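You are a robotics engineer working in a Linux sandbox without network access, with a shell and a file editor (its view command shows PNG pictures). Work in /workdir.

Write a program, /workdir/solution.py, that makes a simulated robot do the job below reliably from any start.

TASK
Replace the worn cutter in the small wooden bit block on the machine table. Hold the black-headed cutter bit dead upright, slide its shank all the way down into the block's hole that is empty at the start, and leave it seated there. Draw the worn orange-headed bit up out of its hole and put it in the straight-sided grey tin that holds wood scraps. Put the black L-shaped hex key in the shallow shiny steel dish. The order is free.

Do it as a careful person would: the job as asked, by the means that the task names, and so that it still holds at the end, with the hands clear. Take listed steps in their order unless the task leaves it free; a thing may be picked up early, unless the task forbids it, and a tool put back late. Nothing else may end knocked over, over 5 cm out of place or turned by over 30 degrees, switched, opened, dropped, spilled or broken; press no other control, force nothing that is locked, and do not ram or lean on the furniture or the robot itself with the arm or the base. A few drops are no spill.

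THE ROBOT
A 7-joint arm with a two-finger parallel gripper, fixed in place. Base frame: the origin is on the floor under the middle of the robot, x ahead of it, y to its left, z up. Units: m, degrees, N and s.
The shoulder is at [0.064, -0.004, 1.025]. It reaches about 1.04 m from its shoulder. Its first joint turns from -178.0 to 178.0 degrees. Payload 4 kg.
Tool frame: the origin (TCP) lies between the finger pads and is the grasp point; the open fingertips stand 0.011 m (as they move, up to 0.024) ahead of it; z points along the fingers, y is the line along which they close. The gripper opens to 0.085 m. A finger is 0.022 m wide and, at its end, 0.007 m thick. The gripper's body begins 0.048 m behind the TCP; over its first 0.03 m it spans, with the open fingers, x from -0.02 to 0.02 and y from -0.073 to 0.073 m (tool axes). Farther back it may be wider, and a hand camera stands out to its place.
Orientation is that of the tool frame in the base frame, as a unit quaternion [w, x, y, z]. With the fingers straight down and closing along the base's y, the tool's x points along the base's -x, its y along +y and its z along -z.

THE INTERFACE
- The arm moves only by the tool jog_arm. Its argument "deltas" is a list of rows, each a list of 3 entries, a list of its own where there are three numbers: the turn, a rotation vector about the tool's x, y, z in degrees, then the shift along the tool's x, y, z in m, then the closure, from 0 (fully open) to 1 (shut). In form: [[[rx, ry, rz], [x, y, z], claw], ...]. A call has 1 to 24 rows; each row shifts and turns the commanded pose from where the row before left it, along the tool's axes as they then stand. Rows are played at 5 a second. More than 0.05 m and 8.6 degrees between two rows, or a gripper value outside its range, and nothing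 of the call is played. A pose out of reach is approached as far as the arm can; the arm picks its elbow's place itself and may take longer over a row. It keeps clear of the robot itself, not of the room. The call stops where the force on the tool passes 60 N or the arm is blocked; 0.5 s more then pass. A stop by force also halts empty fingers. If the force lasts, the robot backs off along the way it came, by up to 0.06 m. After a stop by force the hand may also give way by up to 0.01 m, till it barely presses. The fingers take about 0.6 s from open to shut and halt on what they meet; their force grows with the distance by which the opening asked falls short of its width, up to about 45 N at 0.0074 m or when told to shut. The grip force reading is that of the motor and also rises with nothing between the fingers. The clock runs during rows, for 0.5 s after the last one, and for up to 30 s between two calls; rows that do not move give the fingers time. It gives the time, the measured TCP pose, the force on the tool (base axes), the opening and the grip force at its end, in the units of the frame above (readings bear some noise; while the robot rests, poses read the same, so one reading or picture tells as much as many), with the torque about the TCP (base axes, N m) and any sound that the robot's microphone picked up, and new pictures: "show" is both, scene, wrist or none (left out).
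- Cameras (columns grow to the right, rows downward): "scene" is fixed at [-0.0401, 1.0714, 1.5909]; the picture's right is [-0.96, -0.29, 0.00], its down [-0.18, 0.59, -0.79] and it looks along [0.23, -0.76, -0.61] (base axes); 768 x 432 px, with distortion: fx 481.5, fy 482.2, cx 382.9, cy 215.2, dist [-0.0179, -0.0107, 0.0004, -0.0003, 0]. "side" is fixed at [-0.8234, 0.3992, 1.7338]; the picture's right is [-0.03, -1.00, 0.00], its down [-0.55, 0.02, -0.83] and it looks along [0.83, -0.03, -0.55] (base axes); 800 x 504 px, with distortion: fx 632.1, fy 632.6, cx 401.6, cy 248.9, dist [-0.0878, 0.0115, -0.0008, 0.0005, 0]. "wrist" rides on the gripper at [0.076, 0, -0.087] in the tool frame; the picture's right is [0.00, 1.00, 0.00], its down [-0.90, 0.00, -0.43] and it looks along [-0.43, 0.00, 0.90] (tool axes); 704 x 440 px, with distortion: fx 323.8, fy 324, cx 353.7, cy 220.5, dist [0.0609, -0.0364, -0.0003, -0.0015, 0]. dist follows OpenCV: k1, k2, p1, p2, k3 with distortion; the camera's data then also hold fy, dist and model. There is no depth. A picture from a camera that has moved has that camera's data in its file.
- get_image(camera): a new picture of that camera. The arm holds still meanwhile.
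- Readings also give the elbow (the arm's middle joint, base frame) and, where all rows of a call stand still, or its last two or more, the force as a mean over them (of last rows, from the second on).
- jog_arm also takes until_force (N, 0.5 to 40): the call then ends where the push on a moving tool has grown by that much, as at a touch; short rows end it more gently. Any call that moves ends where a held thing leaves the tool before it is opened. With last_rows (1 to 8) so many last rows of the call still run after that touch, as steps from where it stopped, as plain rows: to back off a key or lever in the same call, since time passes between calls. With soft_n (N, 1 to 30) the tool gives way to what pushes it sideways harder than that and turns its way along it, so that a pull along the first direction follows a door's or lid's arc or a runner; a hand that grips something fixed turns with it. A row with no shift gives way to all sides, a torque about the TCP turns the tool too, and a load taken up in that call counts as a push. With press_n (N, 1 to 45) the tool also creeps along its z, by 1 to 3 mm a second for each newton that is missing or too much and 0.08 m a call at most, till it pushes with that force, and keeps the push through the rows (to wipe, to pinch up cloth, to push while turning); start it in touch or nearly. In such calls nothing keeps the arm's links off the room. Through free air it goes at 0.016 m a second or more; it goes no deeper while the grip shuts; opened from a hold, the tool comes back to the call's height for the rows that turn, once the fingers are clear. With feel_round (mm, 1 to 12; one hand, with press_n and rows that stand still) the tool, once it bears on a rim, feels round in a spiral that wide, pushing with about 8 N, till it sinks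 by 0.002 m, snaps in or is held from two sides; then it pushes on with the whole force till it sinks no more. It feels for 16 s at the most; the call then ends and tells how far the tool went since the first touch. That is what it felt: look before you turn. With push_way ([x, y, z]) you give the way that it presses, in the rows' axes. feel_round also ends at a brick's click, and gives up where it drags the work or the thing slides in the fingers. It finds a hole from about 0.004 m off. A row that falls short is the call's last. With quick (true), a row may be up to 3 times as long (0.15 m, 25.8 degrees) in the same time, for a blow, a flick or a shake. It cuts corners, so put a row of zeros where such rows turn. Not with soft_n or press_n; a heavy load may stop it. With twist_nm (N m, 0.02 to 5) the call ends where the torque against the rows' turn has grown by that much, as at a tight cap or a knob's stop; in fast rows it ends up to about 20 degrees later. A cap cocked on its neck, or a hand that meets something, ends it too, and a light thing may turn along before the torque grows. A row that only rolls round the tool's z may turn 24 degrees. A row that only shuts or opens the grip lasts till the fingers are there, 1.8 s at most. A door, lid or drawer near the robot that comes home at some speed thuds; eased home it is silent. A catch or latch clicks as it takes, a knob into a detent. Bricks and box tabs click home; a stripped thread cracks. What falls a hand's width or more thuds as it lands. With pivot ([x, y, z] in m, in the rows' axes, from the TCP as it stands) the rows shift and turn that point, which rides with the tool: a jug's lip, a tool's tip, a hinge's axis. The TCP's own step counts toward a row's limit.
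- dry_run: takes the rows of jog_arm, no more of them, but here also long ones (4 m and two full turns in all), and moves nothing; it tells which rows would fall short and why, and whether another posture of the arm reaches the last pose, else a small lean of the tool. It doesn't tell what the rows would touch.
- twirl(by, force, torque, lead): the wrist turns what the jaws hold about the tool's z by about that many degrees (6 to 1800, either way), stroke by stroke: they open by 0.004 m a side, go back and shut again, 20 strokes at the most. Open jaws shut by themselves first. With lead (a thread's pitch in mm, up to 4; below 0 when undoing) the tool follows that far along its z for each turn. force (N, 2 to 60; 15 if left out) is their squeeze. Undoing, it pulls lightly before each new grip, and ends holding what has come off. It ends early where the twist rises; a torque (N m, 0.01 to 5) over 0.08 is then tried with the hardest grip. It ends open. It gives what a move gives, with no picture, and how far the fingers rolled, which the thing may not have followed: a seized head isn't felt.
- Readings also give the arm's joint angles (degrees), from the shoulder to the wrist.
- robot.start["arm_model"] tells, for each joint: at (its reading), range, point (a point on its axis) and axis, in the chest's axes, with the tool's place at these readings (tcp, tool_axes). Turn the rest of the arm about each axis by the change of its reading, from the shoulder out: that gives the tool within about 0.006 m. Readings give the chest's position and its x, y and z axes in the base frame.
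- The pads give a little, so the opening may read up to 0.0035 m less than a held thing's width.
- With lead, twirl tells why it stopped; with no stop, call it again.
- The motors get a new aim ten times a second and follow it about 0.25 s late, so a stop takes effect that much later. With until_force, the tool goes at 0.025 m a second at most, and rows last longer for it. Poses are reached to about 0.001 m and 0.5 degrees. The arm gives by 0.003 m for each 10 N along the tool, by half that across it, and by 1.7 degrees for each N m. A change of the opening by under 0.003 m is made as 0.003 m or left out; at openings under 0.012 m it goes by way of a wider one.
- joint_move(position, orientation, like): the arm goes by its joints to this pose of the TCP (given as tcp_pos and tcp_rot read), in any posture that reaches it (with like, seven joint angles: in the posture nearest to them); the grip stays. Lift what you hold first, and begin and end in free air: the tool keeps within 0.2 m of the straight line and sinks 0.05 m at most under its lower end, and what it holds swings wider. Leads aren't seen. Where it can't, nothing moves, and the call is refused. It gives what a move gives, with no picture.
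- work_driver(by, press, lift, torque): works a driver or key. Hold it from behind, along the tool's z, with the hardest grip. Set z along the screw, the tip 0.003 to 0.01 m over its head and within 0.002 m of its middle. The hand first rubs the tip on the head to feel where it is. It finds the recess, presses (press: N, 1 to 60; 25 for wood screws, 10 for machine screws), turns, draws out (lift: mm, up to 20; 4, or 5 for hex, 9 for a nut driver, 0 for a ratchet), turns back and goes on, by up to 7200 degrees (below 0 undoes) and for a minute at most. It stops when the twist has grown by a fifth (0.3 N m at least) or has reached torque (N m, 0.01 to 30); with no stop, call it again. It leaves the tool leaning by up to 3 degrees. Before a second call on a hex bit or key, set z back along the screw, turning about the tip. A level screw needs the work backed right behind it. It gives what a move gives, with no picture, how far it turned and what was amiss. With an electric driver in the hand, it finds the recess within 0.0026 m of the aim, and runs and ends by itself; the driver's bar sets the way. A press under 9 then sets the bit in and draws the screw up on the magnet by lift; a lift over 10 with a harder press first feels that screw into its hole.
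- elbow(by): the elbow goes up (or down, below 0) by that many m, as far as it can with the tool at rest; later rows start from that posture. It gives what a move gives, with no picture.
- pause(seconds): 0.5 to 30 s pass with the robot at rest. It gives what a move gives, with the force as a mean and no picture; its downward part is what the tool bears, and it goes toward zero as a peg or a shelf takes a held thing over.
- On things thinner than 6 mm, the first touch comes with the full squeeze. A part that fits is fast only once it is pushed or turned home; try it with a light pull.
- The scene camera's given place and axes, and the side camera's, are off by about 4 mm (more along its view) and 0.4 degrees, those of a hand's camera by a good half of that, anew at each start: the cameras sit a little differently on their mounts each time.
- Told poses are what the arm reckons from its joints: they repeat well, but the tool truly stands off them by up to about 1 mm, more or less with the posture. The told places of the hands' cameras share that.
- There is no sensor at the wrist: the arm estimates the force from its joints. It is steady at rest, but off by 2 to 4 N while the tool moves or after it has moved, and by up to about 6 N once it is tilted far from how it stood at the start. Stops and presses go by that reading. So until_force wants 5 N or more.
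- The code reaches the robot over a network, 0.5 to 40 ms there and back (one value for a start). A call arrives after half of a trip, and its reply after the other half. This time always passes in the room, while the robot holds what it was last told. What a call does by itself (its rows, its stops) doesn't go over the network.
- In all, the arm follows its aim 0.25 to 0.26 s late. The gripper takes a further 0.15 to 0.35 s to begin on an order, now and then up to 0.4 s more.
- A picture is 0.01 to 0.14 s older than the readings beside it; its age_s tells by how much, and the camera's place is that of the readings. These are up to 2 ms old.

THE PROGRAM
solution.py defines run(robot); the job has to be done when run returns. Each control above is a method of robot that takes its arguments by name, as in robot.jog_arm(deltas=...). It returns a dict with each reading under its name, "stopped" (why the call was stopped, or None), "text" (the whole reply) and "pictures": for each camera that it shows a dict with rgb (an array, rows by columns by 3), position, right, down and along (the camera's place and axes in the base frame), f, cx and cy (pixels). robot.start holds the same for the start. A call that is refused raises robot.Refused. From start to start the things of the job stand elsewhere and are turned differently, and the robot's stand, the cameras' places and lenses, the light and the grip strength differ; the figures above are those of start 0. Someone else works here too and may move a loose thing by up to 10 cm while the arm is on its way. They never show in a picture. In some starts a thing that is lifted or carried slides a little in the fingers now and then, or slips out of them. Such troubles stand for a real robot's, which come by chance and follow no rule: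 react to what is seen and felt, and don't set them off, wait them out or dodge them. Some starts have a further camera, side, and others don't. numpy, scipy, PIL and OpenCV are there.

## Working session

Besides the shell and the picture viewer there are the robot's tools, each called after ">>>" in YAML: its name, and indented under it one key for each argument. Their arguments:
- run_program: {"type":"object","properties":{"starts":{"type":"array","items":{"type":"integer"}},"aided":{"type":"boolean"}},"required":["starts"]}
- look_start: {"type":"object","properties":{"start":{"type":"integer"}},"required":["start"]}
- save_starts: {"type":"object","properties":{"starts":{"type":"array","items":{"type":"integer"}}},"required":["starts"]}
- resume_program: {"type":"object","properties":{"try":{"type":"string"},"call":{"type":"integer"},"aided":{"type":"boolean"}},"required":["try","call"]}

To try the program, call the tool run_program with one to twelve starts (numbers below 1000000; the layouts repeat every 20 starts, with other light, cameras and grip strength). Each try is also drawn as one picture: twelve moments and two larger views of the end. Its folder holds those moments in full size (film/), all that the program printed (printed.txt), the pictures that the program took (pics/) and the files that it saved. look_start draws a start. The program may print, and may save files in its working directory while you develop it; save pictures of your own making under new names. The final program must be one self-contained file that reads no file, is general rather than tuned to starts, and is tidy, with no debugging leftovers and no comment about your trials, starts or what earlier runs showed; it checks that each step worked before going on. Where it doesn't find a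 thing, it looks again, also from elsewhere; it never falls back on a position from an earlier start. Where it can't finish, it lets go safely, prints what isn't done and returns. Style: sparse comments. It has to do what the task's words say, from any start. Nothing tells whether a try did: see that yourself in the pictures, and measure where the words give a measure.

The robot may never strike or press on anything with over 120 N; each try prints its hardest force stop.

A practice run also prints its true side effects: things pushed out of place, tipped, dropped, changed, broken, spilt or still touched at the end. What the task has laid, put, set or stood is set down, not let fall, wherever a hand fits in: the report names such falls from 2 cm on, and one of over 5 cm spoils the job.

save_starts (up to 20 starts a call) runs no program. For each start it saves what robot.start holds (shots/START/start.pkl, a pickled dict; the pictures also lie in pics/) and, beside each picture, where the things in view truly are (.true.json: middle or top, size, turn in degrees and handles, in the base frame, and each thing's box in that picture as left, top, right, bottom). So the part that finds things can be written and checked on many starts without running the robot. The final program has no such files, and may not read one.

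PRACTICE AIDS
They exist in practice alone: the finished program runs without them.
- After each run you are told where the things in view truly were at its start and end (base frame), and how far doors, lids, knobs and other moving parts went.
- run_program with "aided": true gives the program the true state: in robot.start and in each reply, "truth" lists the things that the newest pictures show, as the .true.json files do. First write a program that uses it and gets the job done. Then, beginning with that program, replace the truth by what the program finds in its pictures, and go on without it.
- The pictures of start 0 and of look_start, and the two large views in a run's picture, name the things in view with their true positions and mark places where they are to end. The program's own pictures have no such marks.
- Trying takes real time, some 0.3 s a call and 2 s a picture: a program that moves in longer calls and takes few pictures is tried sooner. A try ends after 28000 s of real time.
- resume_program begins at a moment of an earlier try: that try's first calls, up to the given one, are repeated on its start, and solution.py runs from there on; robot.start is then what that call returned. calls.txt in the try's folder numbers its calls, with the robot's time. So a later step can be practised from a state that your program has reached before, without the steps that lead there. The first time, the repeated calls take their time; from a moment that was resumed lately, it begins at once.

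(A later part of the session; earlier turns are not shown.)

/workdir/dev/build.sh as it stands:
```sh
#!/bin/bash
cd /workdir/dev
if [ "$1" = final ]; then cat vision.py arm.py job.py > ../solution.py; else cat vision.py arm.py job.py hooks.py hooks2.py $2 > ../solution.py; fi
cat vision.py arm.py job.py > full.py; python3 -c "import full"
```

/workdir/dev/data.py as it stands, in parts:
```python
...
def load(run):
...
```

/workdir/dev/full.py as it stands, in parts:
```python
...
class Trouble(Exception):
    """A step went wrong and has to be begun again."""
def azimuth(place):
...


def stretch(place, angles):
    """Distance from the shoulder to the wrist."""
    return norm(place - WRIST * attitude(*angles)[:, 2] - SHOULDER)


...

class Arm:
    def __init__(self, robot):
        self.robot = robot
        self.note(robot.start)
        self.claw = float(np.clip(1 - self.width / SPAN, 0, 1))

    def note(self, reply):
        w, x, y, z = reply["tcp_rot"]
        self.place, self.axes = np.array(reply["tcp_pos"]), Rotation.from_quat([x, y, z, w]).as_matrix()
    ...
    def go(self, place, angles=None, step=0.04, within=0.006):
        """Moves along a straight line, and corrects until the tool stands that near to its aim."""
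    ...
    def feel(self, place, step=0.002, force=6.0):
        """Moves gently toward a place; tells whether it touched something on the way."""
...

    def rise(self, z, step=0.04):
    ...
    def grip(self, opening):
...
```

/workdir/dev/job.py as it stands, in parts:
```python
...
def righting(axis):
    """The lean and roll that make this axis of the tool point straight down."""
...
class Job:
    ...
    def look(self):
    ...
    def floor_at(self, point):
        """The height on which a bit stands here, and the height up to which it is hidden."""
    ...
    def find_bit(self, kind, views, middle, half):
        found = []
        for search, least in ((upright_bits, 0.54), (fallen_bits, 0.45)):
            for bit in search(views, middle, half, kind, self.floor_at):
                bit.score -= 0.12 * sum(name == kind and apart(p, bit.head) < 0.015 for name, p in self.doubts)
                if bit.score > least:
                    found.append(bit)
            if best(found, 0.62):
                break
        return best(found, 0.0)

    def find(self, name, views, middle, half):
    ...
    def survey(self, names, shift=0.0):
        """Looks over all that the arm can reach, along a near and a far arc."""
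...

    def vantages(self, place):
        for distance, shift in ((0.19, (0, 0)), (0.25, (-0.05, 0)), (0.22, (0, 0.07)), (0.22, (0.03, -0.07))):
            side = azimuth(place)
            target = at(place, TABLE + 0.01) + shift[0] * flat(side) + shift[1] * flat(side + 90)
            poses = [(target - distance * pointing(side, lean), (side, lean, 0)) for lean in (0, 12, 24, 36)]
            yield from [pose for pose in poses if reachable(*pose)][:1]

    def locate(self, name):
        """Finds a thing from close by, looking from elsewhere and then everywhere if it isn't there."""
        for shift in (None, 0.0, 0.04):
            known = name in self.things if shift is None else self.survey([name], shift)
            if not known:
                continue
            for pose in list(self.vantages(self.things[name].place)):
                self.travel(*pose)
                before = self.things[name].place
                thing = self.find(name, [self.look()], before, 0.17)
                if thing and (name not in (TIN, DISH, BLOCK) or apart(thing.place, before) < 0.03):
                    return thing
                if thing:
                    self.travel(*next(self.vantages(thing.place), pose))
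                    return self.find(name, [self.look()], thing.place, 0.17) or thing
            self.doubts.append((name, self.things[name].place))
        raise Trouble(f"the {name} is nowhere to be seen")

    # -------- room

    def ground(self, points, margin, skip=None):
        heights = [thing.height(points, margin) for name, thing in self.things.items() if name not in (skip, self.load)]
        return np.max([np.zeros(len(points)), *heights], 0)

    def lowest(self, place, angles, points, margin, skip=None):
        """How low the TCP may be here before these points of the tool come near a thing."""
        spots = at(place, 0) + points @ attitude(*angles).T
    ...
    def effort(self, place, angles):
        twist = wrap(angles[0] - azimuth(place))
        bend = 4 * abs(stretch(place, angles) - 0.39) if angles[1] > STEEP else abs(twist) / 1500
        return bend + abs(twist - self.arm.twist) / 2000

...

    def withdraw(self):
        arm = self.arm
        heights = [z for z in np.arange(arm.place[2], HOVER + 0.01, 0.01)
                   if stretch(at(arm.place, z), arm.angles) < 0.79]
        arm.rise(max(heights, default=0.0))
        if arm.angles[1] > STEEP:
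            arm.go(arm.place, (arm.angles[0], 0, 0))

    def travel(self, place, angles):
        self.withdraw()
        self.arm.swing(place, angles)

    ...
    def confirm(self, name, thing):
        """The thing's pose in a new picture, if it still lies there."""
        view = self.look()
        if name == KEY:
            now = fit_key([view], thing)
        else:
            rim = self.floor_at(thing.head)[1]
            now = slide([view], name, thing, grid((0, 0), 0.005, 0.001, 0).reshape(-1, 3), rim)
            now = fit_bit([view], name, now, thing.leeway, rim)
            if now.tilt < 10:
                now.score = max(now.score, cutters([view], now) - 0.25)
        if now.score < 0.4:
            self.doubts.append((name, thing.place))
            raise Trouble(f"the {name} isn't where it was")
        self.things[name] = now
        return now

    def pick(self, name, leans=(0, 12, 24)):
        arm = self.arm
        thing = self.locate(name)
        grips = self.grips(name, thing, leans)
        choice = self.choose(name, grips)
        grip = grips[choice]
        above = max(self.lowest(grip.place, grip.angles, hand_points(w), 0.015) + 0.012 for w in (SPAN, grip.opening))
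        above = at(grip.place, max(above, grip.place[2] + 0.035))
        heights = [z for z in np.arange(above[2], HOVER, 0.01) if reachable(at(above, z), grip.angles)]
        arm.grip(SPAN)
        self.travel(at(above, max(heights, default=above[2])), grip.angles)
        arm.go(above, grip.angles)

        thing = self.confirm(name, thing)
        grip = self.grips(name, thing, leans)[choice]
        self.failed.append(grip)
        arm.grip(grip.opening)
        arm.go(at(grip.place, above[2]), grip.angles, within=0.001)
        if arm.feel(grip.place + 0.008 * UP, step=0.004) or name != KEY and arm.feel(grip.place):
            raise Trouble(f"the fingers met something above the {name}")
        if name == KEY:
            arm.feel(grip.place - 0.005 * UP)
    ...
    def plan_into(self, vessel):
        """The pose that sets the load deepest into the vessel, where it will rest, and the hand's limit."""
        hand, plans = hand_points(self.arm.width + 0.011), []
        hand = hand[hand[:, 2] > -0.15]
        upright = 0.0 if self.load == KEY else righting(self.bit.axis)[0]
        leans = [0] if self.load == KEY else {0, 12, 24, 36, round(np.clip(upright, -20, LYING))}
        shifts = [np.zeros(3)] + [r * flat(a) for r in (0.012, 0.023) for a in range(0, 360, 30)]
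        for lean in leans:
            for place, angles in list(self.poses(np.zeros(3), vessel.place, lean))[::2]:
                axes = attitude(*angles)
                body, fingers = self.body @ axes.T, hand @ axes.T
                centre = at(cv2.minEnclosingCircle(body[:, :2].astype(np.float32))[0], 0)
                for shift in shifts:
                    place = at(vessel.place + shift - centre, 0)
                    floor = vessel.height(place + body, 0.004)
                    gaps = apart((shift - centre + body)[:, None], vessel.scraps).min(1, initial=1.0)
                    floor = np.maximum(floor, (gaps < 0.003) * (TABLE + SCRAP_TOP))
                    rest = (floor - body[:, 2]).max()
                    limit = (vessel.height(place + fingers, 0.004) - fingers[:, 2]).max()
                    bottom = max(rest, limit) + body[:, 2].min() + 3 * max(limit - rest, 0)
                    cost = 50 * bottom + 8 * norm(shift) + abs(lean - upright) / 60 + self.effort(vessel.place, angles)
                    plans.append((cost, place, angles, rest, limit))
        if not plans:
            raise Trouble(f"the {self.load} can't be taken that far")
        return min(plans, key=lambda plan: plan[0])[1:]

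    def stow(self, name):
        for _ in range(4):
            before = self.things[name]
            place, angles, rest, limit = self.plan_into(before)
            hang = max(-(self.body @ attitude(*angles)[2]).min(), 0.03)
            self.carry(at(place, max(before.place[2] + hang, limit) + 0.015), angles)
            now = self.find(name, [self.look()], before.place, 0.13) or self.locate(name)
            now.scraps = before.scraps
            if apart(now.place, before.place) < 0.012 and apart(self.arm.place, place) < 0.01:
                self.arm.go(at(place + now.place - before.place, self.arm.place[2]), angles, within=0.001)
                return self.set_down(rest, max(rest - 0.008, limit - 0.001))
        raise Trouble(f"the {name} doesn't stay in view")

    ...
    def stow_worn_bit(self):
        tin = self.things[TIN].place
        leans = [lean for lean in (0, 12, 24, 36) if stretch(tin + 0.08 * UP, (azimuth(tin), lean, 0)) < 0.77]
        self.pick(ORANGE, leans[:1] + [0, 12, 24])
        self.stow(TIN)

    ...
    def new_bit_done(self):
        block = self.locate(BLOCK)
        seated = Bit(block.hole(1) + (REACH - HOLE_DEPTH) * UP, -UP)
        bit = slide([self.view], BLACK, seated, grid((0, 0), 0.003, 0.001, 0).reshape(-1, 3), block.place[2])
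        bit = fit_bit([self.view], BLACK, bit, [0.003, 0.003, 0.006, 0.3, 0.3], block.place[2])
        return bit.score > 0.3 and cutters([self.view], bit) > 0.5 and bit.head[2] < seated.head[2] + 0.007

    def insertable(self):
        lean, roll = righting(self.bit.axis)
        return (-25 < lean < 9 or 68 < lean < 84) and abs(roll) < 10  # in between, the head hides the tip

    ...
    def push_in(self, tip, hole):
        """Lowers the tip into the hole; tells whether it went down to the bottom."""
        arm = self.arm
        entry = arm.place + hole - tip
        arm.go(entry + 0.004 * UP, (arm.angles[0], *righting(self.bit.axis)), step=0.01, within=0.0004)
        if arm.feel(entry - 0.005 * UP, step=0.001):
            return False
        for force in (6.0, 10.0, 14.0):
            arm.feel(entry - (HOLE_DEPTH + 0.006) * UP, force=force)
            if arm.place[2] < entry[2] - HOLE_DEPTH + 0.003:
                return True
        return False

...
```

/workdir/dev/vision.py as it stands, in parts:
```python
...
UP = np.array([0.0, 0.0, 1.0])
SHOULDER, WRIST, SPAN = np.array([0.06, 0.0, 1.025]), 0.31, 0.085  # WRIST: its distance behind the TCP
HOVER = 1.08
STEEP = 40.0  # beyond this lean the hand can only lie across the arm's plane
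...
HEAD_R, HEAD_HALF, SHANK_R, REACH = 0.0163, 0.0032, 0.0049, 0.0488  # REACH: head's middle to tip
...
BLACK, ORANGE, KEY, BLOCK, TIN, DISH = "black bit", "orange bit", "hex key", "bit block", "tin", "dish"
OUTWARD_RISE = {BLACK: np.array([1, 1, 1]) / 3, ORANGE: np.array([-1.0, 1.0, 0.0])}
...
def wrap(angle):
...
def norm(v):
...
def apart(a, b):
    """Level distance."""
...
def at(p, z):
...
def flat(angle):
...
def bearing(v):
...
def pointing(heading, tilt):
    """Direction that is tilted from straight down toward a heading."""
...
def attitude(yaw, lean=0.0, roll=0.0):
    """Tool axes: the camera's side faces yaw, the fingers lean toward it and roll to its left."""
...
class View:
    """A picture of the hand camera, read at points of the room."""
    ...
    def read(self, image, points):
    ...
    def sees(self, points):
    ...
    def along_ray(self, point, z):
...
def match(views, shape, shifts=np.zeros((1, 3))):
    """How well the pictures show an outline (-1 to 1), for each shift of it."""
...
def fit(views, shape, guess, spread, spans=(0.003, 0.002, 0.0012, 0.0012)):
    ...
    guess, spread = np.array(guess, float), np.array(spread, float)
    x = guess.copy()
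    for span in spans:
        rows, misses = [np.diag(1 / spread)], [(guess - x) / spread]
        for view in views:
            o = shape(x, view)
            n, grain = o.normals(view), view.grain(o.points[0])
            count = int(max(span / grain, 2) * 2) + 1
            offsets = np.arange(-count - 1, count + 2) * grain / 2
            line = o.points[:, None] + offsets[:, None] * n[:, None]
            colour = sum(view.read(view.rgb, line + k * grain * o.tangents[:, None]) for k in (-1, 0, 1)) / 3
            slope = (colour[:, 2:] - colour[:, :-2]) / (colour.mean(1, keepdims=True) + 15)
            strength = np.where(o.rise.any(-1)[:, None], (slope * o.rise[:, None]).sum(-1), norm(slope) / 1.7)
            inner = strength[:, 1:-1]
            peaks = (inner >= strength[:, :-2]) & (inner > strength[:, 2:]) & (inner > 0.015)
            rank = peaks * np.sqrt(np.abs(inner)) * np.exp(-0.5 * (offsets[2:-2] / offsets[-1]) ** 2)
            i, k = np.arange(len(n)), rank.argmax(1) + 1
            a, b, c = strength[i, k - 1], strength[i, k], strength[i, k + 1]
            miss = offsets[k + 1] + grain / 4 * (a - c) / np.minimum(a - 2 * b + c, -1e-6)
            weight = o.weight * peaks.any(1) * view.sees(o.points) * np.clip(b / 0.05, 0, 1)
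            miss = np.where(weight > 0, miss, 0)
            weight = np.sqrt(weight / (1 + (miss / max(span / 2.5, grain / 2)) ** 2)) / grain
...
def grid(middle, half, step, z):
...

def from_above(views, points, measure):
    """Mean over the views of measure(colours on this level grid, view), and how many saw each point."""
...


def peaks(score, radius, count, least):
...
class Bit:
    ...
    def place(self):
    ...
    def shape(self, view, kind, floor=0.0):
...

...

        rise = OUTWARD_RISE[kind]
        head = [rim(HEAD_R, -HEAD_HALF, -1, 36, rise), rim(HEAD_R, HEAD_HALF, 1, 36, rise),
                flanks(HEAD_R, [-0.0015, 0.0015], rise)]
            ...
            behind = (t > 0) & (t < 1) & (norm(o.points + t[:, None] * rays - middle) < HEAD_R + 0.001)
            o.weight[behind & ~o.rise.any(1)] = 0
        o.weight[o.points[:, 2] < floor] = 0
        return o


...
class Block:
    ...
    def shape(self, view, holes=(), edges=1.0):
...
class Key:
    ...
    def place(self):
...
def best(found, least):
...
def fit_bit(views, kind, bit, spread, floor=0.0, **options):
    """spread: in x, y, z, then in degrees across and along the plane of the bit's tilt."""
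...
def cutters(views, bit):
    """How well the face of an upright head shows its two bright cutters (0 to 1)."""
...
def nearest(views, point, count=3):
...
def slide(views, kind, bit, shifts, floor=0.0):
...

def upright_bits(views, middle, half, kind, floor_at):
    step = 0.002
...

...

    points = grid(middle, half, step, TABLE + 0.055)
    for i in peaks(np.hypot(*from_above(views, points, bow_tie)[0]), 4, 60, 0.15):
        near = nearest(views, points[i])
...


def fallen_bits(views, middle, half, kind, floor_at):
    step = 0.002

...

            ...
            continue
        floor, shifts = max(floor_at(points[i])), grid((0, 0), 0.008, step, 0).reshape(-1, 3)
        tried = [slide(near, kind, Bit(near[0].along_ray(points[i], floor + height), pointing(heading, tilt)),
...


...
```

View /workdir/dev/m.jpg

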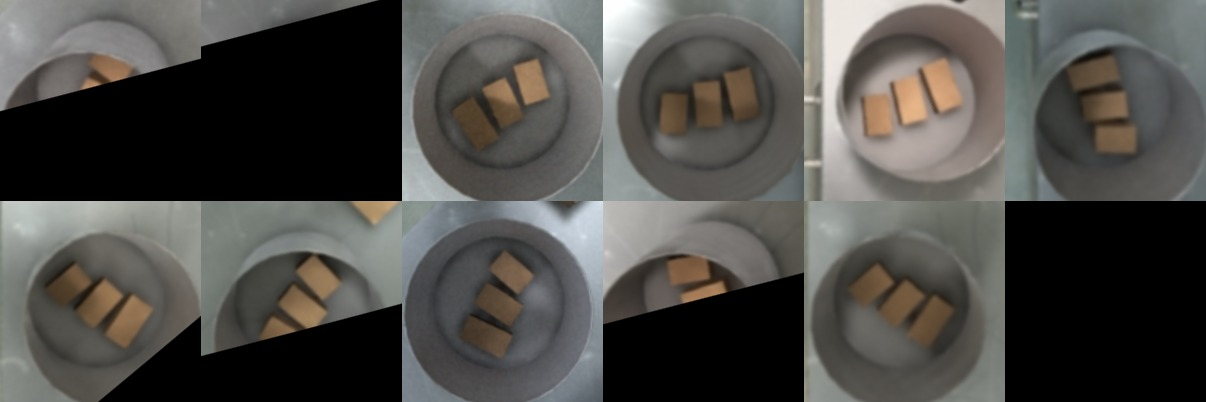

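```bash
cd /workdir/dev; python3 - <<'E'
def sub(fn, pairs):
    s=open(fn).read()
    for a,b in pairs:
        if isinstance(a,tuple):
            i=s.index(a[0]); j=s.index(a[1],i); s=s[:i]+b+s[j:]
        else:
            assert s.count(a)==1,(fn,a,s.count(a)); s=s.replace(a,b)
    open(fn,'w').write(s)
open('ed.py','w').write('''def sub(fn, pairs):
    s=open(fn).read()
    for a,b in pairs:
        if isinstance(a,tuple):
            i=s.index(a[0]); j=s.index(a[1],i); s=s[:i]+b+s[j:]
        else:
            assert s.count(a)==1,(fn,a,s.count(a)); s=s.replace(a,b)
    open(fn,'w').write(s)
''')
sub('vision.py',[
("SHOULDER, WRIST, SPAN = np.array([0.06, 0.0, 1.025]), 0.31, 0.085  # WRIST: its distance behind the TCP\n",
 "SHOULDER = np.array([0.06, 0.0, 1.025])\nUPPER_ARM, FOREARM, HAND, SPAN = 0.421, 0.314, 0.31, 0.085\nCAMERA = np.array([0.076, 0.0, -0.087])\n"),
("        rise = OUTWARD_RISE[kind]\n","        rise = OUTWARD_RISE.get(kind, 0)\n"),
("        o.weight[behind & ~o.rise.any(1)] = 0\n","        o.weight[behind & (np.arange(len(t)) >= sum(len(part[0]) for part in head))] = 0\n"),
("def upright_bits(",'''def fit_upright(views, bit, leeway=(0.002, 0.002, 0.001)):
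    """Fits a standing bit by its head alone, whatever lies behind it."""
    bit = fit_bit(views, None, bit, [*leeway, 0.3, 0.3], bit.head[2] - 0.006)
    bit.score = (bit.score + cutters(views, bit)) / 2
    return bit


def upright_bits('''),
(("    for i in peaks(np.hypot(*from_above(views, points, bow_tie)","def fallen_bits"),'''    for i in peaks(np.hypot(*from_above(views, points, bow_tie)[0]), 2, 40 + int(100 * half), 0.15):
        near = nearest(views, points[i])
        if not near:
            continue
        bit = Bit(near[0].along_ray(points[i], floor_at(points[i])[0] + REACH + 0.005) - 0.005 * UP, -UP)
        if cutters(near, bit) > 0.4:
            yield fit_upright(near, bit)


'''),
])
sub('arm.py',[
(("def stretch(","class Arm"),'''def posture(place, angles):
    """The arm's bearing and the bends of elbow and wrist for a pose, with the elbow straight up."""
    def corner(a, b, opposite):
        return np.degrees(np.arccos(np.clip((a * a + b * b - opposite ** 2) / (2 * a * b), -1, 1)))
    fingers = attitude(*angles)[:, 2]
    wrist = place - HAND * fingers - SHOULDER
    span = norm(wrist)
    forearm = pointing(bearing(wrist), np.degrees(np.arccos(-wrist[2] / span)) - corner(FOREARM, span, UPPER_ARM))
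    return bearing(wrist), 180 - corner(UPPER_ARM, FOREARM, span), corner(1, 1, norm(forearm - fingers))


def reachable(place, angles):
    side, elbow, wrist = posture(place, angles)
    twist = abs(wrap(angles[0] - azimuth(place)))
    if angles[1] > STEEP:
        return side < 90 and 50 < elbow < 135 and wrist < 108 and 40 < twist < 110
    return 20 < elbow < 141 and wrist < 111 and twist < 168


def ladder(place, angles):
    """The highest point within reach over a place, and the nearest one from which the hand can travel."""
    def last(points):
        return [place, *(p for p in points if reachable(p, angles))][-1]
    top = last(at(place, z) for z in np.linspace(place[2], max(place[2], HOVER), 16))
    return top, last(at(top - back * flat(azimuth(place)), max(top[2], HOVER)) for back in np.linspace(0.15, 0, 16))


'''),
])
sub('job.py',[
("((upright_bits, 0.54), (fallen_bits, 0.45))","((upright_bits, 0.48), (fallen_bits, 0.45))"),
("if best(found, 0.62):","if best(found, 0.55):"),
(("    def vantages(","    # -------- room"),'''    def vantages(self, place):
        side = azimuth(place)
        for z, outward, aside in ((1.18, 0.02, 0), (1.2, 0.02, 0.08), (1.25, -0.04, 0), (1.2, 0.05, -0.08)):
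            eye = at(SHOULDER, z) + (max(apart(place, SHOULDER), 0.32) + outward) * flat(side) + aside * flat(side + 90)
            poses = [(eye - attitude(side, lean) @ CAMERA, (side, lean, 0)) for lean in (12, 24, 36)]
            yield from [pose for pose in poses if reachable(*pose)][:1]

    def look_around(self, name):
        middle, views = self.things[name].place, []
        for pose in self.vantages(middle):
            with suppress(Trouble):
                self.travel(*pose)
            views = views[-1:] + [self.look()]
            thing = self.find(name, views, middle, 0.17)
            # A fallen bit has no clear mark: it has to show from two sides.
            if thing and (len(views) > 1 or name not in (BLACK, ORANGE) or thing.tilt < 10):
                return thing
        self.doubts.append((name, middle))
        return None

    def locate(self, name):
        """Finds a thing from close by, looking from elsewhere and then everywhere if it isn't there."""
        for shift in (None, 0.0, 0.04):
            if name in self.things if shift is None else self.survey([name], shift):
                before, thing = self.things[name], self.look_around(name)
                if thing and name in (TIN, DISH, BLOCK) and apart(thing.place, before.place) > 0.03:
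                    thing = self.look_around(name)
                if thing:
                    return thing
        raise Trouble(f"the {name} is nowhere to be seen")

'''),
("        bend = 4 * abs(stretch(place, angles) - 0.39) if angles[1] > STEEP else abs(twist) / 1500\n",
 "        side, elbow, _ = posture(place, angles)\n        bend = abs(elbow - 112) / 100 + max(side - 60, 0) / 100 if angles[1] > STEEP else abs(twist) / 1500\n"),
(("    def withdraw(","    def travel("),'''    def withdraw(self):
        arm = self.arm
        top, perch = ladder(arm.place, arm.angles)
        arm.rise(top[2])
        if arm.angles[1] > STEEP:
            arm.go(arm.place, (arm.angles[0], 0, 0))
            arm.rise(HOVER)
        elif perch[2] > arm.place[2] + 0.01:
            arm.go(perch)

'''),
(("        else:\n            rim = self.floor_at(thing.head)[1]","        if now.score < 0.4:"),'''        elif thing.tilt < 10:
            now = fit_upright([view], slide([view], None, thing, offsets(0.005), thing.head[2] - 0.006))
        else:
            now = fit_bit([view], name, slide([view], name, thing, offsets(0.005)), thing.leeway)
'''),
("def pick(self, name, leans=(0, 12, 24)):","def pick(self, name, leans=(0, 7, 20)):"),
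(("        heights = [z for z in np.arange(above[2], HOVER","        thing = self.confirm("),'''        top, perch = ladder(above, grip.angles)
        arm.grip(SPAN)
        self.travel(perch, grip.angles)
        if apart(top, perch) > 0.005:
            arm.go(top, grip.angles)
        arm.go(above, grip.angles)

'''),
("list(self.poses(np.zeros(3), vessel.place, lean))[::2]:","((vessel.place, (yaw, lean, 0)) for yaw in range(0, 360, 10)):"),
(("        if not plans:\n","    def stow("),'''        for _, place, angles, rest, limit in sorted(plans, key=lambda plan: plan[0]):
            if reachable(at(place, rest), angles) and reachable(at(place, vessel.place[2] + 0.085), angles):
                return place, angles, rest, limit
        raise Trouble(f"the {self.load} can't be taken that far")

'''),
("max(rest - 0.008, limit - 0.001)","max(rest - 0.008, limit - 0.003)"),
("if stretch(tin + 0.08 * UP, (azimuth(tin), lean, 0)) < 0.77]","if reachable(tin + 0.085 * UP, (azimuth(tin), lean, 0))]"),
(("        bit = slide([self.view], BLACK, seated","    def insertable"),'''        bit = slide([self.view], None, seated, offsets(0.003), seated.head[2] - 0.006)
        bit = fit_upright([self.view], bit, (0.003, 0.003, 0.006))
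        return bit.score > 0.45 and bit.head[2] < seated.head[2] + 0.008

'''),
(("        entry = arm.place + hole - tip\n","        for force in (6.0"),'''        arm.go(arm.place + hole - tip + 0.012 * UP, (arm.angles[0], *righting(self.bit.axis)), step=0.01)
        for gap in (0.009, 0.006, 0.003, -0.005):  # each step takes out what the one before left over
            entry = hole - arm.axes @ self.bit.tip
            if arm.feel(entry + gap * UP, step=0.0015):
                return False
'''),
])
sub('vision.py',[
("def from_above(",'''def offsets(half, step=0.001):
    return grid((0, 0), half, step, 0).reshape(-1, 3)


def from_above('''),
("grid((0, 0), 0.008, step, 0).reshape(-1, 3)","offsets(0.008, step)"),
("        offsets = np.arange(-count - 1, count + 2) * grain / 2\n            line = o.points[:, None] + offsets[:, None]","        ticks = np.arange(-count - 1, count + 2) * grain / 2\n            line = o.points[:, None] + ticks[:, None]"),
("(offsets[2:-2] / offsets[-1])","(ticks[2:-2] / ticks[-1])"),("miss = offsets[k + 1]","miss = ticks[k + 1]"),
])
E
grep -n "stretch\|WRIST" vision.py arm.py job.py; ./build.sh dev; cat t5.py; cat > t8.py <<'E'
from full import *
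from data import *
NB,NO='right-turning cup bit','left-turning cup bit'
import glob
np.set_printoptions(precision=1,suppress=True,linewidth=200)
T=[];F=[]
for run in sorted(os.path.basename(os.path.dirname(f)) for f in glob.glob('/workdir/runs/*/log.pkl')):
    if run[:3] not in ('005','008','010'): continue
    for n,e in enumerate(load(run)):
        e.setdefault('width',.085)
        if e['width']<.04: continue
        v=View(e['pic'],e['p'],e['R'],e['width'])
        for kind,nm in ((BLACK,NB),(ORANGE,NO)):
            t=e['T'].get(nm)
            if not t or t['tilt']>3 or t['centre'][2]>.936: continue
            h=np.array(t['centre'])+[0,0,.0218]
            if not v.sees(h+offsets(.02,.02)).all() or norm(h-v.eye)>.33: continue
            B=list(upright_bits([v],h+[.0007,.0011,0],.17,kind,lambda p:(h[2]-REACH,0)))
            b=best([b for b in B if apart(b.head,h)<.008],0)
            T.append((b.score if b else 0,run,n,kind,b and (b.head-h)*1000)); F+=[b.score for b in B if apart(b.head,h)>.008]
for t in sorted(T,key=lambda t:t[0])[:6]: print(t)
print(np.sort(F)[-5:]*100, np.abs([t[4] for t in T if t[0]]).max(0))
E
python3 t8.py
```

```text
from draw import *; import time,truth,sys
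np.set_printoptions(precision=2,suppress=True)
for run in sys.argv[1:]:
    L=load(run); T=truth.truth(int(run.split('start')[1])%20)
    vs=[V(e) for e in L if e['tag'].startswith('survey')][:9]
    c=np.array(T[NB]['centre'])
    def rep(vs,M,H):
        R=sorted(upright_bits(vs,M,H,BLACK,lambda p:(TABLE,0)),key=lambda r:-r.score)[:3]
        return ' '.join(f"[{norm((r.head-c)[:2])*1000:.0f}mm c{cutters(nearest(vs,r.head),r):.2f} m{match(nearest(vs,r.head),lambda v:r.shape(v,BLACK))[0]:.2f}]" for r in R)
    loc=[V(e) for e in L if e['tag'] in('','bit')][-1:]
    print(run,rep(vs,(.32,.2),.62),' LOCAL ',rep(loc,c,.15) if loc else '')
(np.float64(0.4784114869656839), '010_start6', 11, 'orange bit', array([-4.1,  2.3,  0. ]))
(np.float64(0.5395544164115634), '010_start9', 12, 'orange bit', array([-1.2, -1.6, -0. ]))
(np.float64(0.5473875738295337), '010_start9', 15, 'orange bit', array([-1.1, -1.9, -0. ]))
(np.float64(0.5580895832495079), '010_start9', 20, 'orange bit', array([-1.2, -1.9,  0. ]))
(np.float64(0.5644720953015175), '010_start9', 9, 'orange bit', array([-1.1, -1.7,  0. ]))
(np.float64(0.578075938035599), '005_start4', 14, 'black bit', array([-0.5, -5.5,  0.1]))
[29.9 30.  30.7 34.9 37.4] [4.1 5.5 2.7]
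```

```bash
cd /workdir/dev; python3 - <<'E'
from ed import sub
sub('vision.py',[
(("def fit_upright(","def upright_bits("),'''def fit_upright(views, kind, bit, leeway=(0.002, 0.002, 0.001)):
    """Fits a standing bit by its head alone, and scores it whatever lies behind it."""
    neck = bit.head[2] - 0.006
    bit = fit_bit(views, kind, bit, [*leeway, 0.3, 0.3], neck)
    bit.score = (match(views, lambda v: bit.shape(v, None, neck))[0] + cutters(views, bit)) / 2
    return bit


'''),("yield fit_upright(near, bit)","yield fit_upright(near, kind, bit)")])
sub('job.py',[("fit_upright([view], slide([view], None,","fit_upright([view], name, slide([view], None,"),("fit_upright([self.view], bit,","fit_upright([self.view], BLACK, bit,")])
E
./build.sh dev; python3 t8.py
```

```text
(np.float64(0.5735070569759187), '010_start9', 17, 'black bit', array([ 0.8, -2. , -2.9]))
(np.float64(0.6226026937953747), '010_start6', 10, 'orange bit', array([-2.7,  0.7,  0.5]))
(np.float64(0.6337583209616071), '010_start6', 16, 'black bit', array([-2.7,  1.3,  0.8]))
(np.float64(0.6438699576713744), '010_start9', 9, 'black bit', array([-0.1,  1.3, -0.4]))
(np.float64(0.6656579516907226), '010_start9', 12, 'black bit', array([ 0.1,  1.2, -0.4]))
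(np.float64(0.6690698745303657), '010_start9', 15, 'black bit', array([ 0. ,  1.3, -0.4]))
[30.3 30.6 31.5 34.  35. ] [3.7 5.1 2.9]
```

>>> run_program:
  starts: [1,2,9,10,12,13]
  aided: true

```text
start 1: the program ran to its end; ended at 162 s after 108 calls; force stops 0; side effects: none; picture: runs/011_start1/film.png
truly, at the start (base frame, m): right-turning cup bit middle [0.394, 0.314, 0.927], turned 127.0 degrees; right hole of the bit block top [0.288, 0.447, 0.906], turned -45.0 degrees; left-turning cup bit middle [0.232, 0.504, 0.933], turned -45.0 degrees; scrap tin middle [0.061, 0.689, 0.935], turned -74.0 degrees; hex key middle [0.449, 0.384, 0.902], turned 165.0 degrees; screw dish middle [0.495, 0.174, 0.918], turned -41.0 degrees; bit block middle [0.26, 0.475, 0.916], turned -45.0 degrees
truly, at the end (base frame, m): right-turning cup bit middle [0.288, 0.447, 0.933], turned 147.0 degrees; right hole of the bit block top [0.288, 0.447, 0.906], turned -45.0 degrees; left-turning cup bit middle [0.061, 0.691, 0.943], turned -25.0 degrees; scrap tin middle [0.061, 0.689, 0.935], turned -74.0 degrees; hex key middle [0.494, 0.175, 0.906], turned -160.0 degrees; screw dish middle [0.495, 0.174, 0.918], turned -41.0 degrees; hinge arm middle [0.653, 0.333, 0.94], turned to -0.0 degrees (shut 0.0, open 100.0); hinge arm middle [0.711, 0.274, 0.94], turned to -0.0 degrees (shut 0.0, open 100.0); cup hinge middle [0.665, 0.346, 0.91], turned -43.0 degrees; cup hinge middle [0.725, 0.287, 0.91], turned -48.0 degrees; hinge arm middle [0.708, 0.387, 0.94], turned to -0.0 degrees (shut 0.0, open 100.0); hinge arm middle [0.767, 0.329, 0.94], turned to -0.0 degrees (shut 0.0, open 100.0); cup hinge middle [0.72, 0.401, 0.91], turned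 -41.0 degrees; cup hinge middle [0.78, 0.342, 0.91], turned -45.0 degrees; bit block middle [0.26, 0.475, 0.916], turned -45.0 degrees; hinge tray middle [0.759, 0.38, 0.914], turned -45.0 degrees
truly, parts that move: hinge arm turns from 0 (shut) to 100 (open) degrees: -0 at the start, -0 to -0 on the way, -0 at the end; hinge arm turns from 0 (shut) to 100 (open) degrees: -0 at the start, -0 to -0 on the way, -0 at the end; drill head slides from 0 (shut) to 192 (open) mm: -0 at the start, -0 to -0 on the way, -0 at the end; drill bit turns from 0 (shut) to 360 (open) degrees: 0 at the start, 0 to 0 on the way, 0 at the end; third depth wheel turns from 0 (shut) to 180 (open) degrees: 180 at the start, 180 to 180 on the way, 180 at the end; hinge arm turns from 0 (shut) to 100 (open) degrees: -0 at the start, -0 to -0 on the way, -0 at the end; emergency stop button slides from 0 (shut) to 12 (open) mm: 0 at the start, 0 to 0 on the way, 0 at the end; motor start button slides from 0 (shut) to 5 (open) mm: -0 at the start, -0 to -0 on the way, -0 at the end
Done: the new bit is seated, the worn bit is in the tin and the hex key is in the dish.

start 2: the program ran to its end; ended at 214 s after 141 calls; force stops 0; side effects: none; picture: runs/011_start2/film.png
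truly, at the start (base frame, m): right-turning cup bit middle [0.448, 0.237, 0.927], turned 127.0 degrees; right hole of the bit block top [0.52, 0.225, 0.906], turned -90.0 degrees; left-turning cup bit middle [0.52, 0.305, 0.933], turned -90.0 degrees; scrap tin middle [0.511, 0.624, 0.935], turned -28.0 degrees; hex key middle [0.638, -0.042, 0.902], turned 89.0 degrees; screw dish middle [0.489, -0.109, 0.918], turned 10.0 degrees; hinge arm middle [0.697, -0.114, 0.94], turned to -0.0 degrees (shut 0.0, open 100.0); hinge arm middle [0.697, -0.196, 0.94], turned to -0.0 degrees (shut 0.0, open 100.0)
truly, at the end (base frame, m): right-turning cup bit middle [0.52, 0.225, 0.933], turned 122.0 degrees; right hole of the bit block top [0.52, 0.225, 0.906], turned -90.0 degrees; left-turning cup bit middle [0.512, 0.624, 0.943], turned -70.0 degrees; scrap tin middle [0.511, 0.624, 0.935], turned -28.0 degrees; hex key middle [0.491, -0.106, 0.906], turned 160.0 degrees; screw dish middle [0.489, -0.109, 0.918], turned 10.0 degrees; hinge arm middle [0.697, -0.114, 0.94], turned to -0.0 degrees (shut 0.0, open 100.0); hinge arm middle [0.697, -0.196, 0.94], turned to -0.0 degrees (shut 0.0, open 100.0); cup hinge middle [0.715, -0.113, 0.91], turned -88.0 degrees; cup hinge middle [0.715, -0.197, 0.91], turned -93.0 degrees; hinge arm middle [0.775, -0.114, 0.94], turned to -0.0 degrees (shut 0.0, open 100.0); hinge arm middle [0.775, -0.197, 0.94], turned to -0.0 degrees (shut 0.0, open 100.0); cup hinge middle [0.793, -0.113, 0.91], turned -86.0 degrees; cup hinge middle [0.793, -0.197, 0.91], turned -90.0 degrees; hinge tray middle [0.805, -0.155, 0.914], turned -90.0 degrees; bit block middle [0.52, 0.265, 0.916], turned -90.0 degrees
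truly, parts that move: hinge arm turns from 0 (shut) to 100 (open) degrees: -0 at the start, -0 to -0 on the way, -0 at the end; hinge arm turns from 0 (shut) to 100 (open) degrees: -0 at the start, -0 to -0 on the way, -0 at the end; drill head slides from 0 (shut) to 192 (open) mm: -0 at the start, -0 to -0 on the way, -0 at the end; hinge arm turns from 0 (shut) to 100 (open) degrees: -0 at the start, -0 to -0 on the way, -0 at the end; hinge arm turns from 0 (shut) to 100 (open) degrees: -0 at the start, -0 to -0 on the way, -0 at the end; hinge arm turns from 0 (shut) to 100 (open) degrees: -0 at the start, -0 to -0 on the way, -0 at the end; second cup bit turns from 0 (shut) to 360 (open) degrees: 0 at the start, 0 to 0 on the way, 0 at the end; emergency stop button slides from 0 (shut) to 12 (open) mm: 0 at the start, 0 to 0 on the way, 0 at the end
rim
Done: the new bit is seated, the worn bit is in the tin and the hex key is in the dish.

start 9: the program ran to its end; ended at 906 s after 527 calls; force stops 0; side effects: none; picture: runs/011_start9/film.png
truly, at the start (base frame, m): right-turning cup bit middle [0.204, 0.316, 0.927], turned 68.0 degrees; right hole of the bit block top [0.224, 0.441, 0.906], turned -45.0 degrees; left-turning cup bit middle [0.167, 0.497, 0.933], turned -45.0 degrees; scrap tin middle [0.001, 0.651, 0.935], turned -110.0 degrees; hex key middle [0.441, 0.323, 0.902], turned 22.0 degrees; screw dish middle [0.511, 0.132, 0.918], turned 112.0 degrees; scrap block middle [-0.011, 0.629, 0.91], turned 170.0 degrees; bit block middle [0.196, 0.469, 0.916], turned -45.0 degrees; scrap block middle [0.001, 0.651, 0.91], turned 162.0 degrees; scrap block middle [0.013, 0.672, 0.91], turned 154.0 degrees
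truly, at the end (base frame, m): right-turning cup bit middle [0.312, 0.343, 0.911], turned 136.0 degrees; right hole of the bit block top [0.224, 0.441, 0.906], turned -45.0 degrees; left-turning cup bit middle [0.003, 0.65, 0.943], turned -25.0 degrees; scrap tin middle [0.001, 0.651, 0.935], turned -110.0 degrees; hex key middle [0.514, 0.129, 0.906], turned 9.0 degrees; screw dish middle [0.511, 0.132, 0.918], turned 112.0 degrees; hinge arm middle [0.647, 0.268, 0.94], turned to -0.0 degrees (shut 0.0, open 100.0); hinge arm middle [0.588, 0.326, 0.94], turned to -0.0 degrees (shut 0.0, open 100.0); cup hinge middle [0.66, 0.28, 0.91], turned -48.0 degrees; cup hinge middle [0.601, 0.34, 0.91], turned -43.0 degrees; hinge arm middle [0.703, 0.322, 0.94], turned to -0.0 degrees (shut 0.0, open 100.0); hinge arm middle [0.644, 0.381, 0.94], turned to -0.0 degrees (shut 0.0, open 100.0); drill bit middle [0.775, -0.074, 1.119], turned to 0.0 degrees (shut 0.0, open 360.0); cup hinge middle [0.715, 0.335, 0.91], turned -45.0 degrees; cup hinge middle [0.656, 0.395, 0.91], turned -41.0 degrees; hinge tray middle [0.694, 0.374, 0.914], turned -45.0 degrees
truly, parts that move: hinge arm turns from 0 (shut) to 100 (open) degrees: -0 at the start, -0 to -0 on the way, -0 at the end; hinge arm turns from 0 (shut) to 100 (open) degrees: -0 at the start, -0 to -0 on the way, -0 at the end; hinge arm turns from 0 (shut) to 100 (open) degrees: -0 at the start, -0 to -0 on the way, -0 at the end; hinge arm turns from 0 (shut) to 100 (open) degrees: -0 at the start, -0 to -0 on the way, -0 at the end; drill head slides from 0 (shut) to 192 (open) mm: -0 at the start, -0 to -0 on the way, -0 at the end; drill bit turns from 0 (shut) to 360 (open) degrees: 0 at the start, 0 to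 0 on the way, 0 at the end; hinge arm turns from 0 (shut) to 100 (open) degrees: -0 at the start, -0 to -0 on the way, -0 at the end; air valve lever turns from 0 (shut) to 90 (open) degrees: 90 at the start, 90 to 90 on the way, 90 at the end
trouble: the black bit isn't where it was
trouble: the black bit sits askew in the fingers
trouble: the black bit can't be lined up with the hole
trouble: the black bit sits askew in the fingers
trouble: stopped in row 5: the held thing left the tool; the commanded pose is 
trouble: the black bit sits askew in the fingers
trouble: a pose is out of reach
trouble: a pose is out of reach
trouble: a pose is out of reach
trouble: the black bit can't be lined up with the hole
trouble: the black bit can't be lined up with the hole
Not done: the new bit isn't seated (it wasn't seen there).

start 10: the program ran to its end; ended at 196 s after 125 calls; force stops 0; side effects: none; picture: runs/011_start10/film.png
truly, at the start (base frame, m): right-turning cup bit middle [0.268, 0.059, 0.927], turned -155.0 degrees; right hole of the bit block top [0.37, 0.209, 0.906], turned -90.0 degrees; left-turning cup bit middle [0.37, 0.289, 0.933], turned -90.0 degrees; scrap tin middle [0.413, 0.475, 0.935], turned -17.0 degrees; hex key middle [0.459, 0.152, 0.902], turned -111.0 degrees; screw dish middle [0.397, -0.157, 0.918], turned 57.0 degrees; bit block middle [0.37, 0.249, 0.916], turned -90.0 degrees; scrap block middle [0.435, 0.464, 0.91], turned -97.0 degrees; scrap block middle [0.413, 0.475, 0.91], turned -105.0 degrees; scrap block middle [0.391, 0.486, 0.91], turned -113.0 degrees; bored door panel middle [0.64, 0.134, 0.909], turned -89.0 degrees; emergency stop button middle [0.783, 0.23, 1.09], slid to 0.0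 (shut 0.0, open 0.012); mains switch middle [0.8, 0.235, 1.175], turned to 90.0 degrees (shut 0.0, open 90.0); drill head switch middle [0.799, 0.305, 1.085], turned to 0.0 degrees (shut 0.0, open 90.0); door panel middle [0.644, 0.526, 0.963], turned -90.0 degrees; air valve lever middle [0.787, 0.108, 1.12], turned to 90.0 degrees (shut 0.0, open 90.0)
truly, at the end (base frame, m): right-turning cup bit middle [0.37, 0.21, 0.933], turned -139.0 degrees; right hole of the bit block top [0.37, 0.209, 0.906], turned -90.0 degrees; left-turning cup bit middle [0.412, 0.47, 0.921], turned -60.0 degrees; scrap tin middle [0.413, 0.475, 0.935], turned -17.0 degrees; hex key middle [0.397, -0.157, 0.906], turned 150.0 degrees; screw dish middle [0.397, -0.157, 0.918], turned 57.0 degrees; hinge arm middle [0.547, -0.13, 0.94], turned to -0.0 degrees (shut 0.0, open 100.0); hinge arm middle [0.547, -0.212, 0.94], turned to -0.0 degrees (shut 0.0, open 100.0); cup hinge middle [0.565, -0.129, 0.91], turned -88.0 degrees; cup hinge middle [0.565, -0.213, 0.91], turned -93.0 degrees; hinge arm middle [0.625, -0.13, 0.94], turned to -0.0 degrees (shut 0.0, open 100.0); hinge arm middle [0.625, -0.213, 0.94], turned to -0.0 degrees (shut 0.0, open 100.0); cup hinge middle [0.643, -0.129, 0.91], turned -86.0 degrees; cup hinge middle [0.643, -0.213, 0.91], turned -90.0 degrees; hinge tray middle [0.655, -0.171, 0.914], turned -90.0 degrees; hinge arm middle [0.703, -0.129, 0.94], turned to -0.0 degrees (shut 0.0, open 100.0)
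truly, parts that move: emergency stop button slides from 0 (shut) to 12 (open) mm: 0 at the start, 0 to 0 on the way, 0 at the end; mains switch turns from 0 (shut) to 90 (open) degrees: 90 at the start, 90 to 90 on the way, 90 at the end; drill head switch turns from 0 (shut) to 90 (open) degrees: 0 at the start, 0 to 0 on the way, 0 at the end; air valve lever turns from 0 (shut) to 90 (open) degrees: 90 at the start, 90 to 90 on the way, 90 at the end; hinge arm turns from 0 (shut) to 100 (open) degrees: -0 at the start, -0 to -0 on the way, -0 at the end; hinge arm turns from 0 (shut) to 100 (open) degrees: -0 at the start, -0 to -0 on the way, -0 at the end; hinge arm turns from 0 (shut) to 100 (open) degrees: -0 at the start, -0 to -0 on the way, -0 at the end; hinge arm turns from 0 (shut) to 100 (open) degrees: -0 at the start, -0 to -0 on the way, -0 at the end
trouble: stopped in row 6: the held thing left the tool; the commanded pose is 
Done: the new bit is seated, the worn bit is in the tin and the hex key is in the dish.

start 12: the program ran to its end; ended at 238 s after 161 calls; force stops 0; side effects: none; picture: runs/011_start12/film.png
truly, at the start (base frame, m): right-turning cup bit middle [0.452, 0.528, 0.927], turned 35.0 degrees; right hole of the bit block top [0.3, 0.506, 0.906], turned -45.0 degrees; left-turning cup bit middle [0.244, 0.562, 0.933], turned -45.0 degrees; scrap tin middle [0.095, 0.688, 0.935], turned -1.0 degrees; hex key middle [0.496, 0.331, 0.902], turned -102.0 degrees; screw dish middle [0.59, 0.23, 0.918], turned -45.0 degrees; bit block middle [0.272, 0.534, 0.916], turned -45.0 degrees; hinge arm middle [0.665, 0.391, 0.94], turned to -0.0 degrees (shut 0.0, open 100.0); cup hinge middle [0.677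, 0.405, 0.91], turned -43.0 degrees; hinge arm middle [0.723, 0.333, 0.94], turned to -0.0 degrees (shut 0.0, open 100.0)
truly, at the end (base frame, m): right-turning cup bit middle [0.3, 0.505, 0.933], turned 50.0 degrees; right hole of the bit block top [0.301, 0.505, 0.906], turned -45.0 degrees; left-turning cup bit middle [0.097, 0.687, 0.943], turned -28.0 degrees; scrap tin middle [0.095, 0.688, 0.935], turned -1.0 degrees; hex key middle [0.593, 0.229, 0.906], turned -150.0 degrees; screw dish middle [0.59, 0.23, 0.918], turned -45.0 degrees; hinge arm middle [0.723, 0.333, 0.94], turned to -0.0 degrees (shut 0.0, open 100.0); hinge arm middle [0.665, 0.391, 0.94], turned to -0.0 degrees (shut 0.0, open 100.0); cup hinge middle [0.737, 0.345, 0.91], turned -48.0 degrees; cup hinge middle [0.677, 0.405, 0.91], turned -43.0 degrees; hinge arm middle [0.779, 0.388, 0.94], turned to -0.0 degrees (shut 0.0, open 100.0); hinge arm middle [0.72, 0.446, 0.94], turned to -0.0 degrees (shut 0.0, open 100.0); cup hinge middle [0.792, 0.401, 0.91], turned -45.0 degrees; cup hinge middle [0.732, 0.46, 0.91], turned -41.0 degrees; hinge tray middle [0.771, 0.439, 0.914], turned -45.0 degrees; drill bit middle [0.845, -0.003, 1.119], turned to 0.0 degrees (shut 0.0, open 360.0)
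truly, parts that move: hinge arm turns from 0 (shut) to 100 (open) degrees: -0 at the start, -0 to -0 on the way, -0 at the end; hinge arm turns from 0 (shut) to 100 (open) degrees: -0 at the start, -0 to -0 on the way, -0 at the end; third depth wheel turns from 0 (shut) to 180 (open) degrees: 180 at the start, 180 to 180 on the way, 180 at the end; drill head slides from 0 (shut) to 192 (open) mm: -0 at the start, -0 to -0 on the way, -0 at the end; drill bit turns from 0 (shut) to 360 (open) degrees: 0 at the start, 0 to 0 on the way, 0 at the end; hinge arm turns from 0 (shut) to 100 (open) degrees: -0 at the start, -0 to -0 on the way, -0 at the end; emergency stop button slides from 0 (shut) to 12 (open) mm: 0 at the start, 0 to 0 on the way, 0 at the end; first head switch turns from 0 (shut) to 90 (open) degrees: 90 at the start, 90 to 90 on the way, 90 at the end
trouble: the fingers missed the hex key
trouble: stopped in row 5: the held thing left the tool; the commanded pose is 
trouble: stopped in row 5: the held thing left the tool; the commanded pose is 
trouble: the hex key slipped out of the fingers
Done: the new bit is seated, the worn bit is in the tin and the hex key is in the dish.

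start 13: the program ran to its end; ended at 164 s after 108 calls; force stops 0; side effects: none; picture: runs/011_start13/film.png
truly, at the start (base frame, m): right-turning cup bit middle [0.531, 0.36, 0.927], turned -28.0 degrees; right hole of the bit block top [0.329, 0.477, 0.906], turned -45.0 degrees; left-turning cup bit middle [0.273, 0.533, 0.933], turned -45.0 degrees; scrap tin middle [0.231, 0.675, 0.935], turned 137.0 degrees; hex key middle [0.308, 0.359, 0.902], turned -42.0 degrees; screw dish middle [0.607, 0.251, 0.918], turned -43.0 degrees; bit block middle [0.301, 0.505, 0.916], turned -45.0 degrees; scrap block middle [0.246, 0.656, 0.91], turned 41.0 degrees; scrap block middle [0.231, 0.675, 0.91], turned 49.0 degrees; scrap block middle [0.216, 0.695, 0.91], turned 57.0 degrees
truly, at the end (base frame, m): right-turning cup bit middle [0.329, 0.476, 0.933], turned -3.0 degrees; right hole of the bit block top [0.329, 0.477, 0.906], turned -45.0 degrees; left-turning cup bit middle [0.232, 0.677, 0.943], turned -35.0 degrees; scrap tin middle [0.231, 0.675, 0.935], turned 137.0 degrees; hex key middle [0.605, 0.253, 0.906], turned -150.0 degrees; screw dish middle [0.607, 0.251, 0.918], turned -43.0 degrees; hinge arm middle [0.694, 0.362, 0.94], turned to -0.0 degrees (shut 0.0, open 100.0); hinge arm middle [0.752, 0.304, 0.94], turned to -0.0 degrees (shut 0.0, open 100.0); cup hinge middle [0.706, 0.376, 0.91], turned -43.0 degrees; cup hinge middle [0.766, 0.316, 0.91], turned -48.0 degrees; hinge arm middle [0.749, 0.417, 0.94], turned to -0.0 degrees (shut 0.0, open 100.0); hinge arm middle [0.808, 0.359, 0.94], turned to -0.0 degrees (shut 0.0, open 100.0); cup hinge middle [0.761, 0.431, 0.91], turned -41.0 degrees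; cup hinge middle [0.821, 0.372, 0.91], turned -45.0 degrees; hinge tray middle [0.8, 0.41, 0.914], turned -45.0 degrees; hinge arm middle [0.803, 0.474, 0.94], turned to -0.0 degrees (shut 0.0, open 100.0)
truly, parts that move: drill head slides from 0 (shut) to 192 (open) mm: -0 at the start, -0 to -0 on the way, -0 at the end; drill bit turns from 0 (shut) to 360 (open) degrees: 0 at the start, 0 to 0 on the way, 0 at the end; hinge arm turns from 0 (shut) to 100 (open) degrees: -0 at the start, -0 to -0 on the way, -0 at the end; hinge arm turns from 0 (shut) to 100 (open) degrees: -0 at the start, -0 to -0 on the way, -0 at the end; hinge arm turns from 0 (shut) to 100 (open) degrees: -0 at the start, -0 to -0 on the way, -0 at the end; first head switch turns from 0 (shut) to 90 (open) degrees: 90 at the start, 90 to 90 on the way, 90 at the end; second head switch turns from 0 (shut) to 90 (open) degrees: 90 at the start, 90 to 90 on the way, 90 at the end; emergency stop button slides from 0 (shut) to 12 (open) mm: 0 at the start, 0 to 0 on the way, 0 at the end
Done: the new bit is seated, the worn bit is in the tin and the hex key is in the dish.
```

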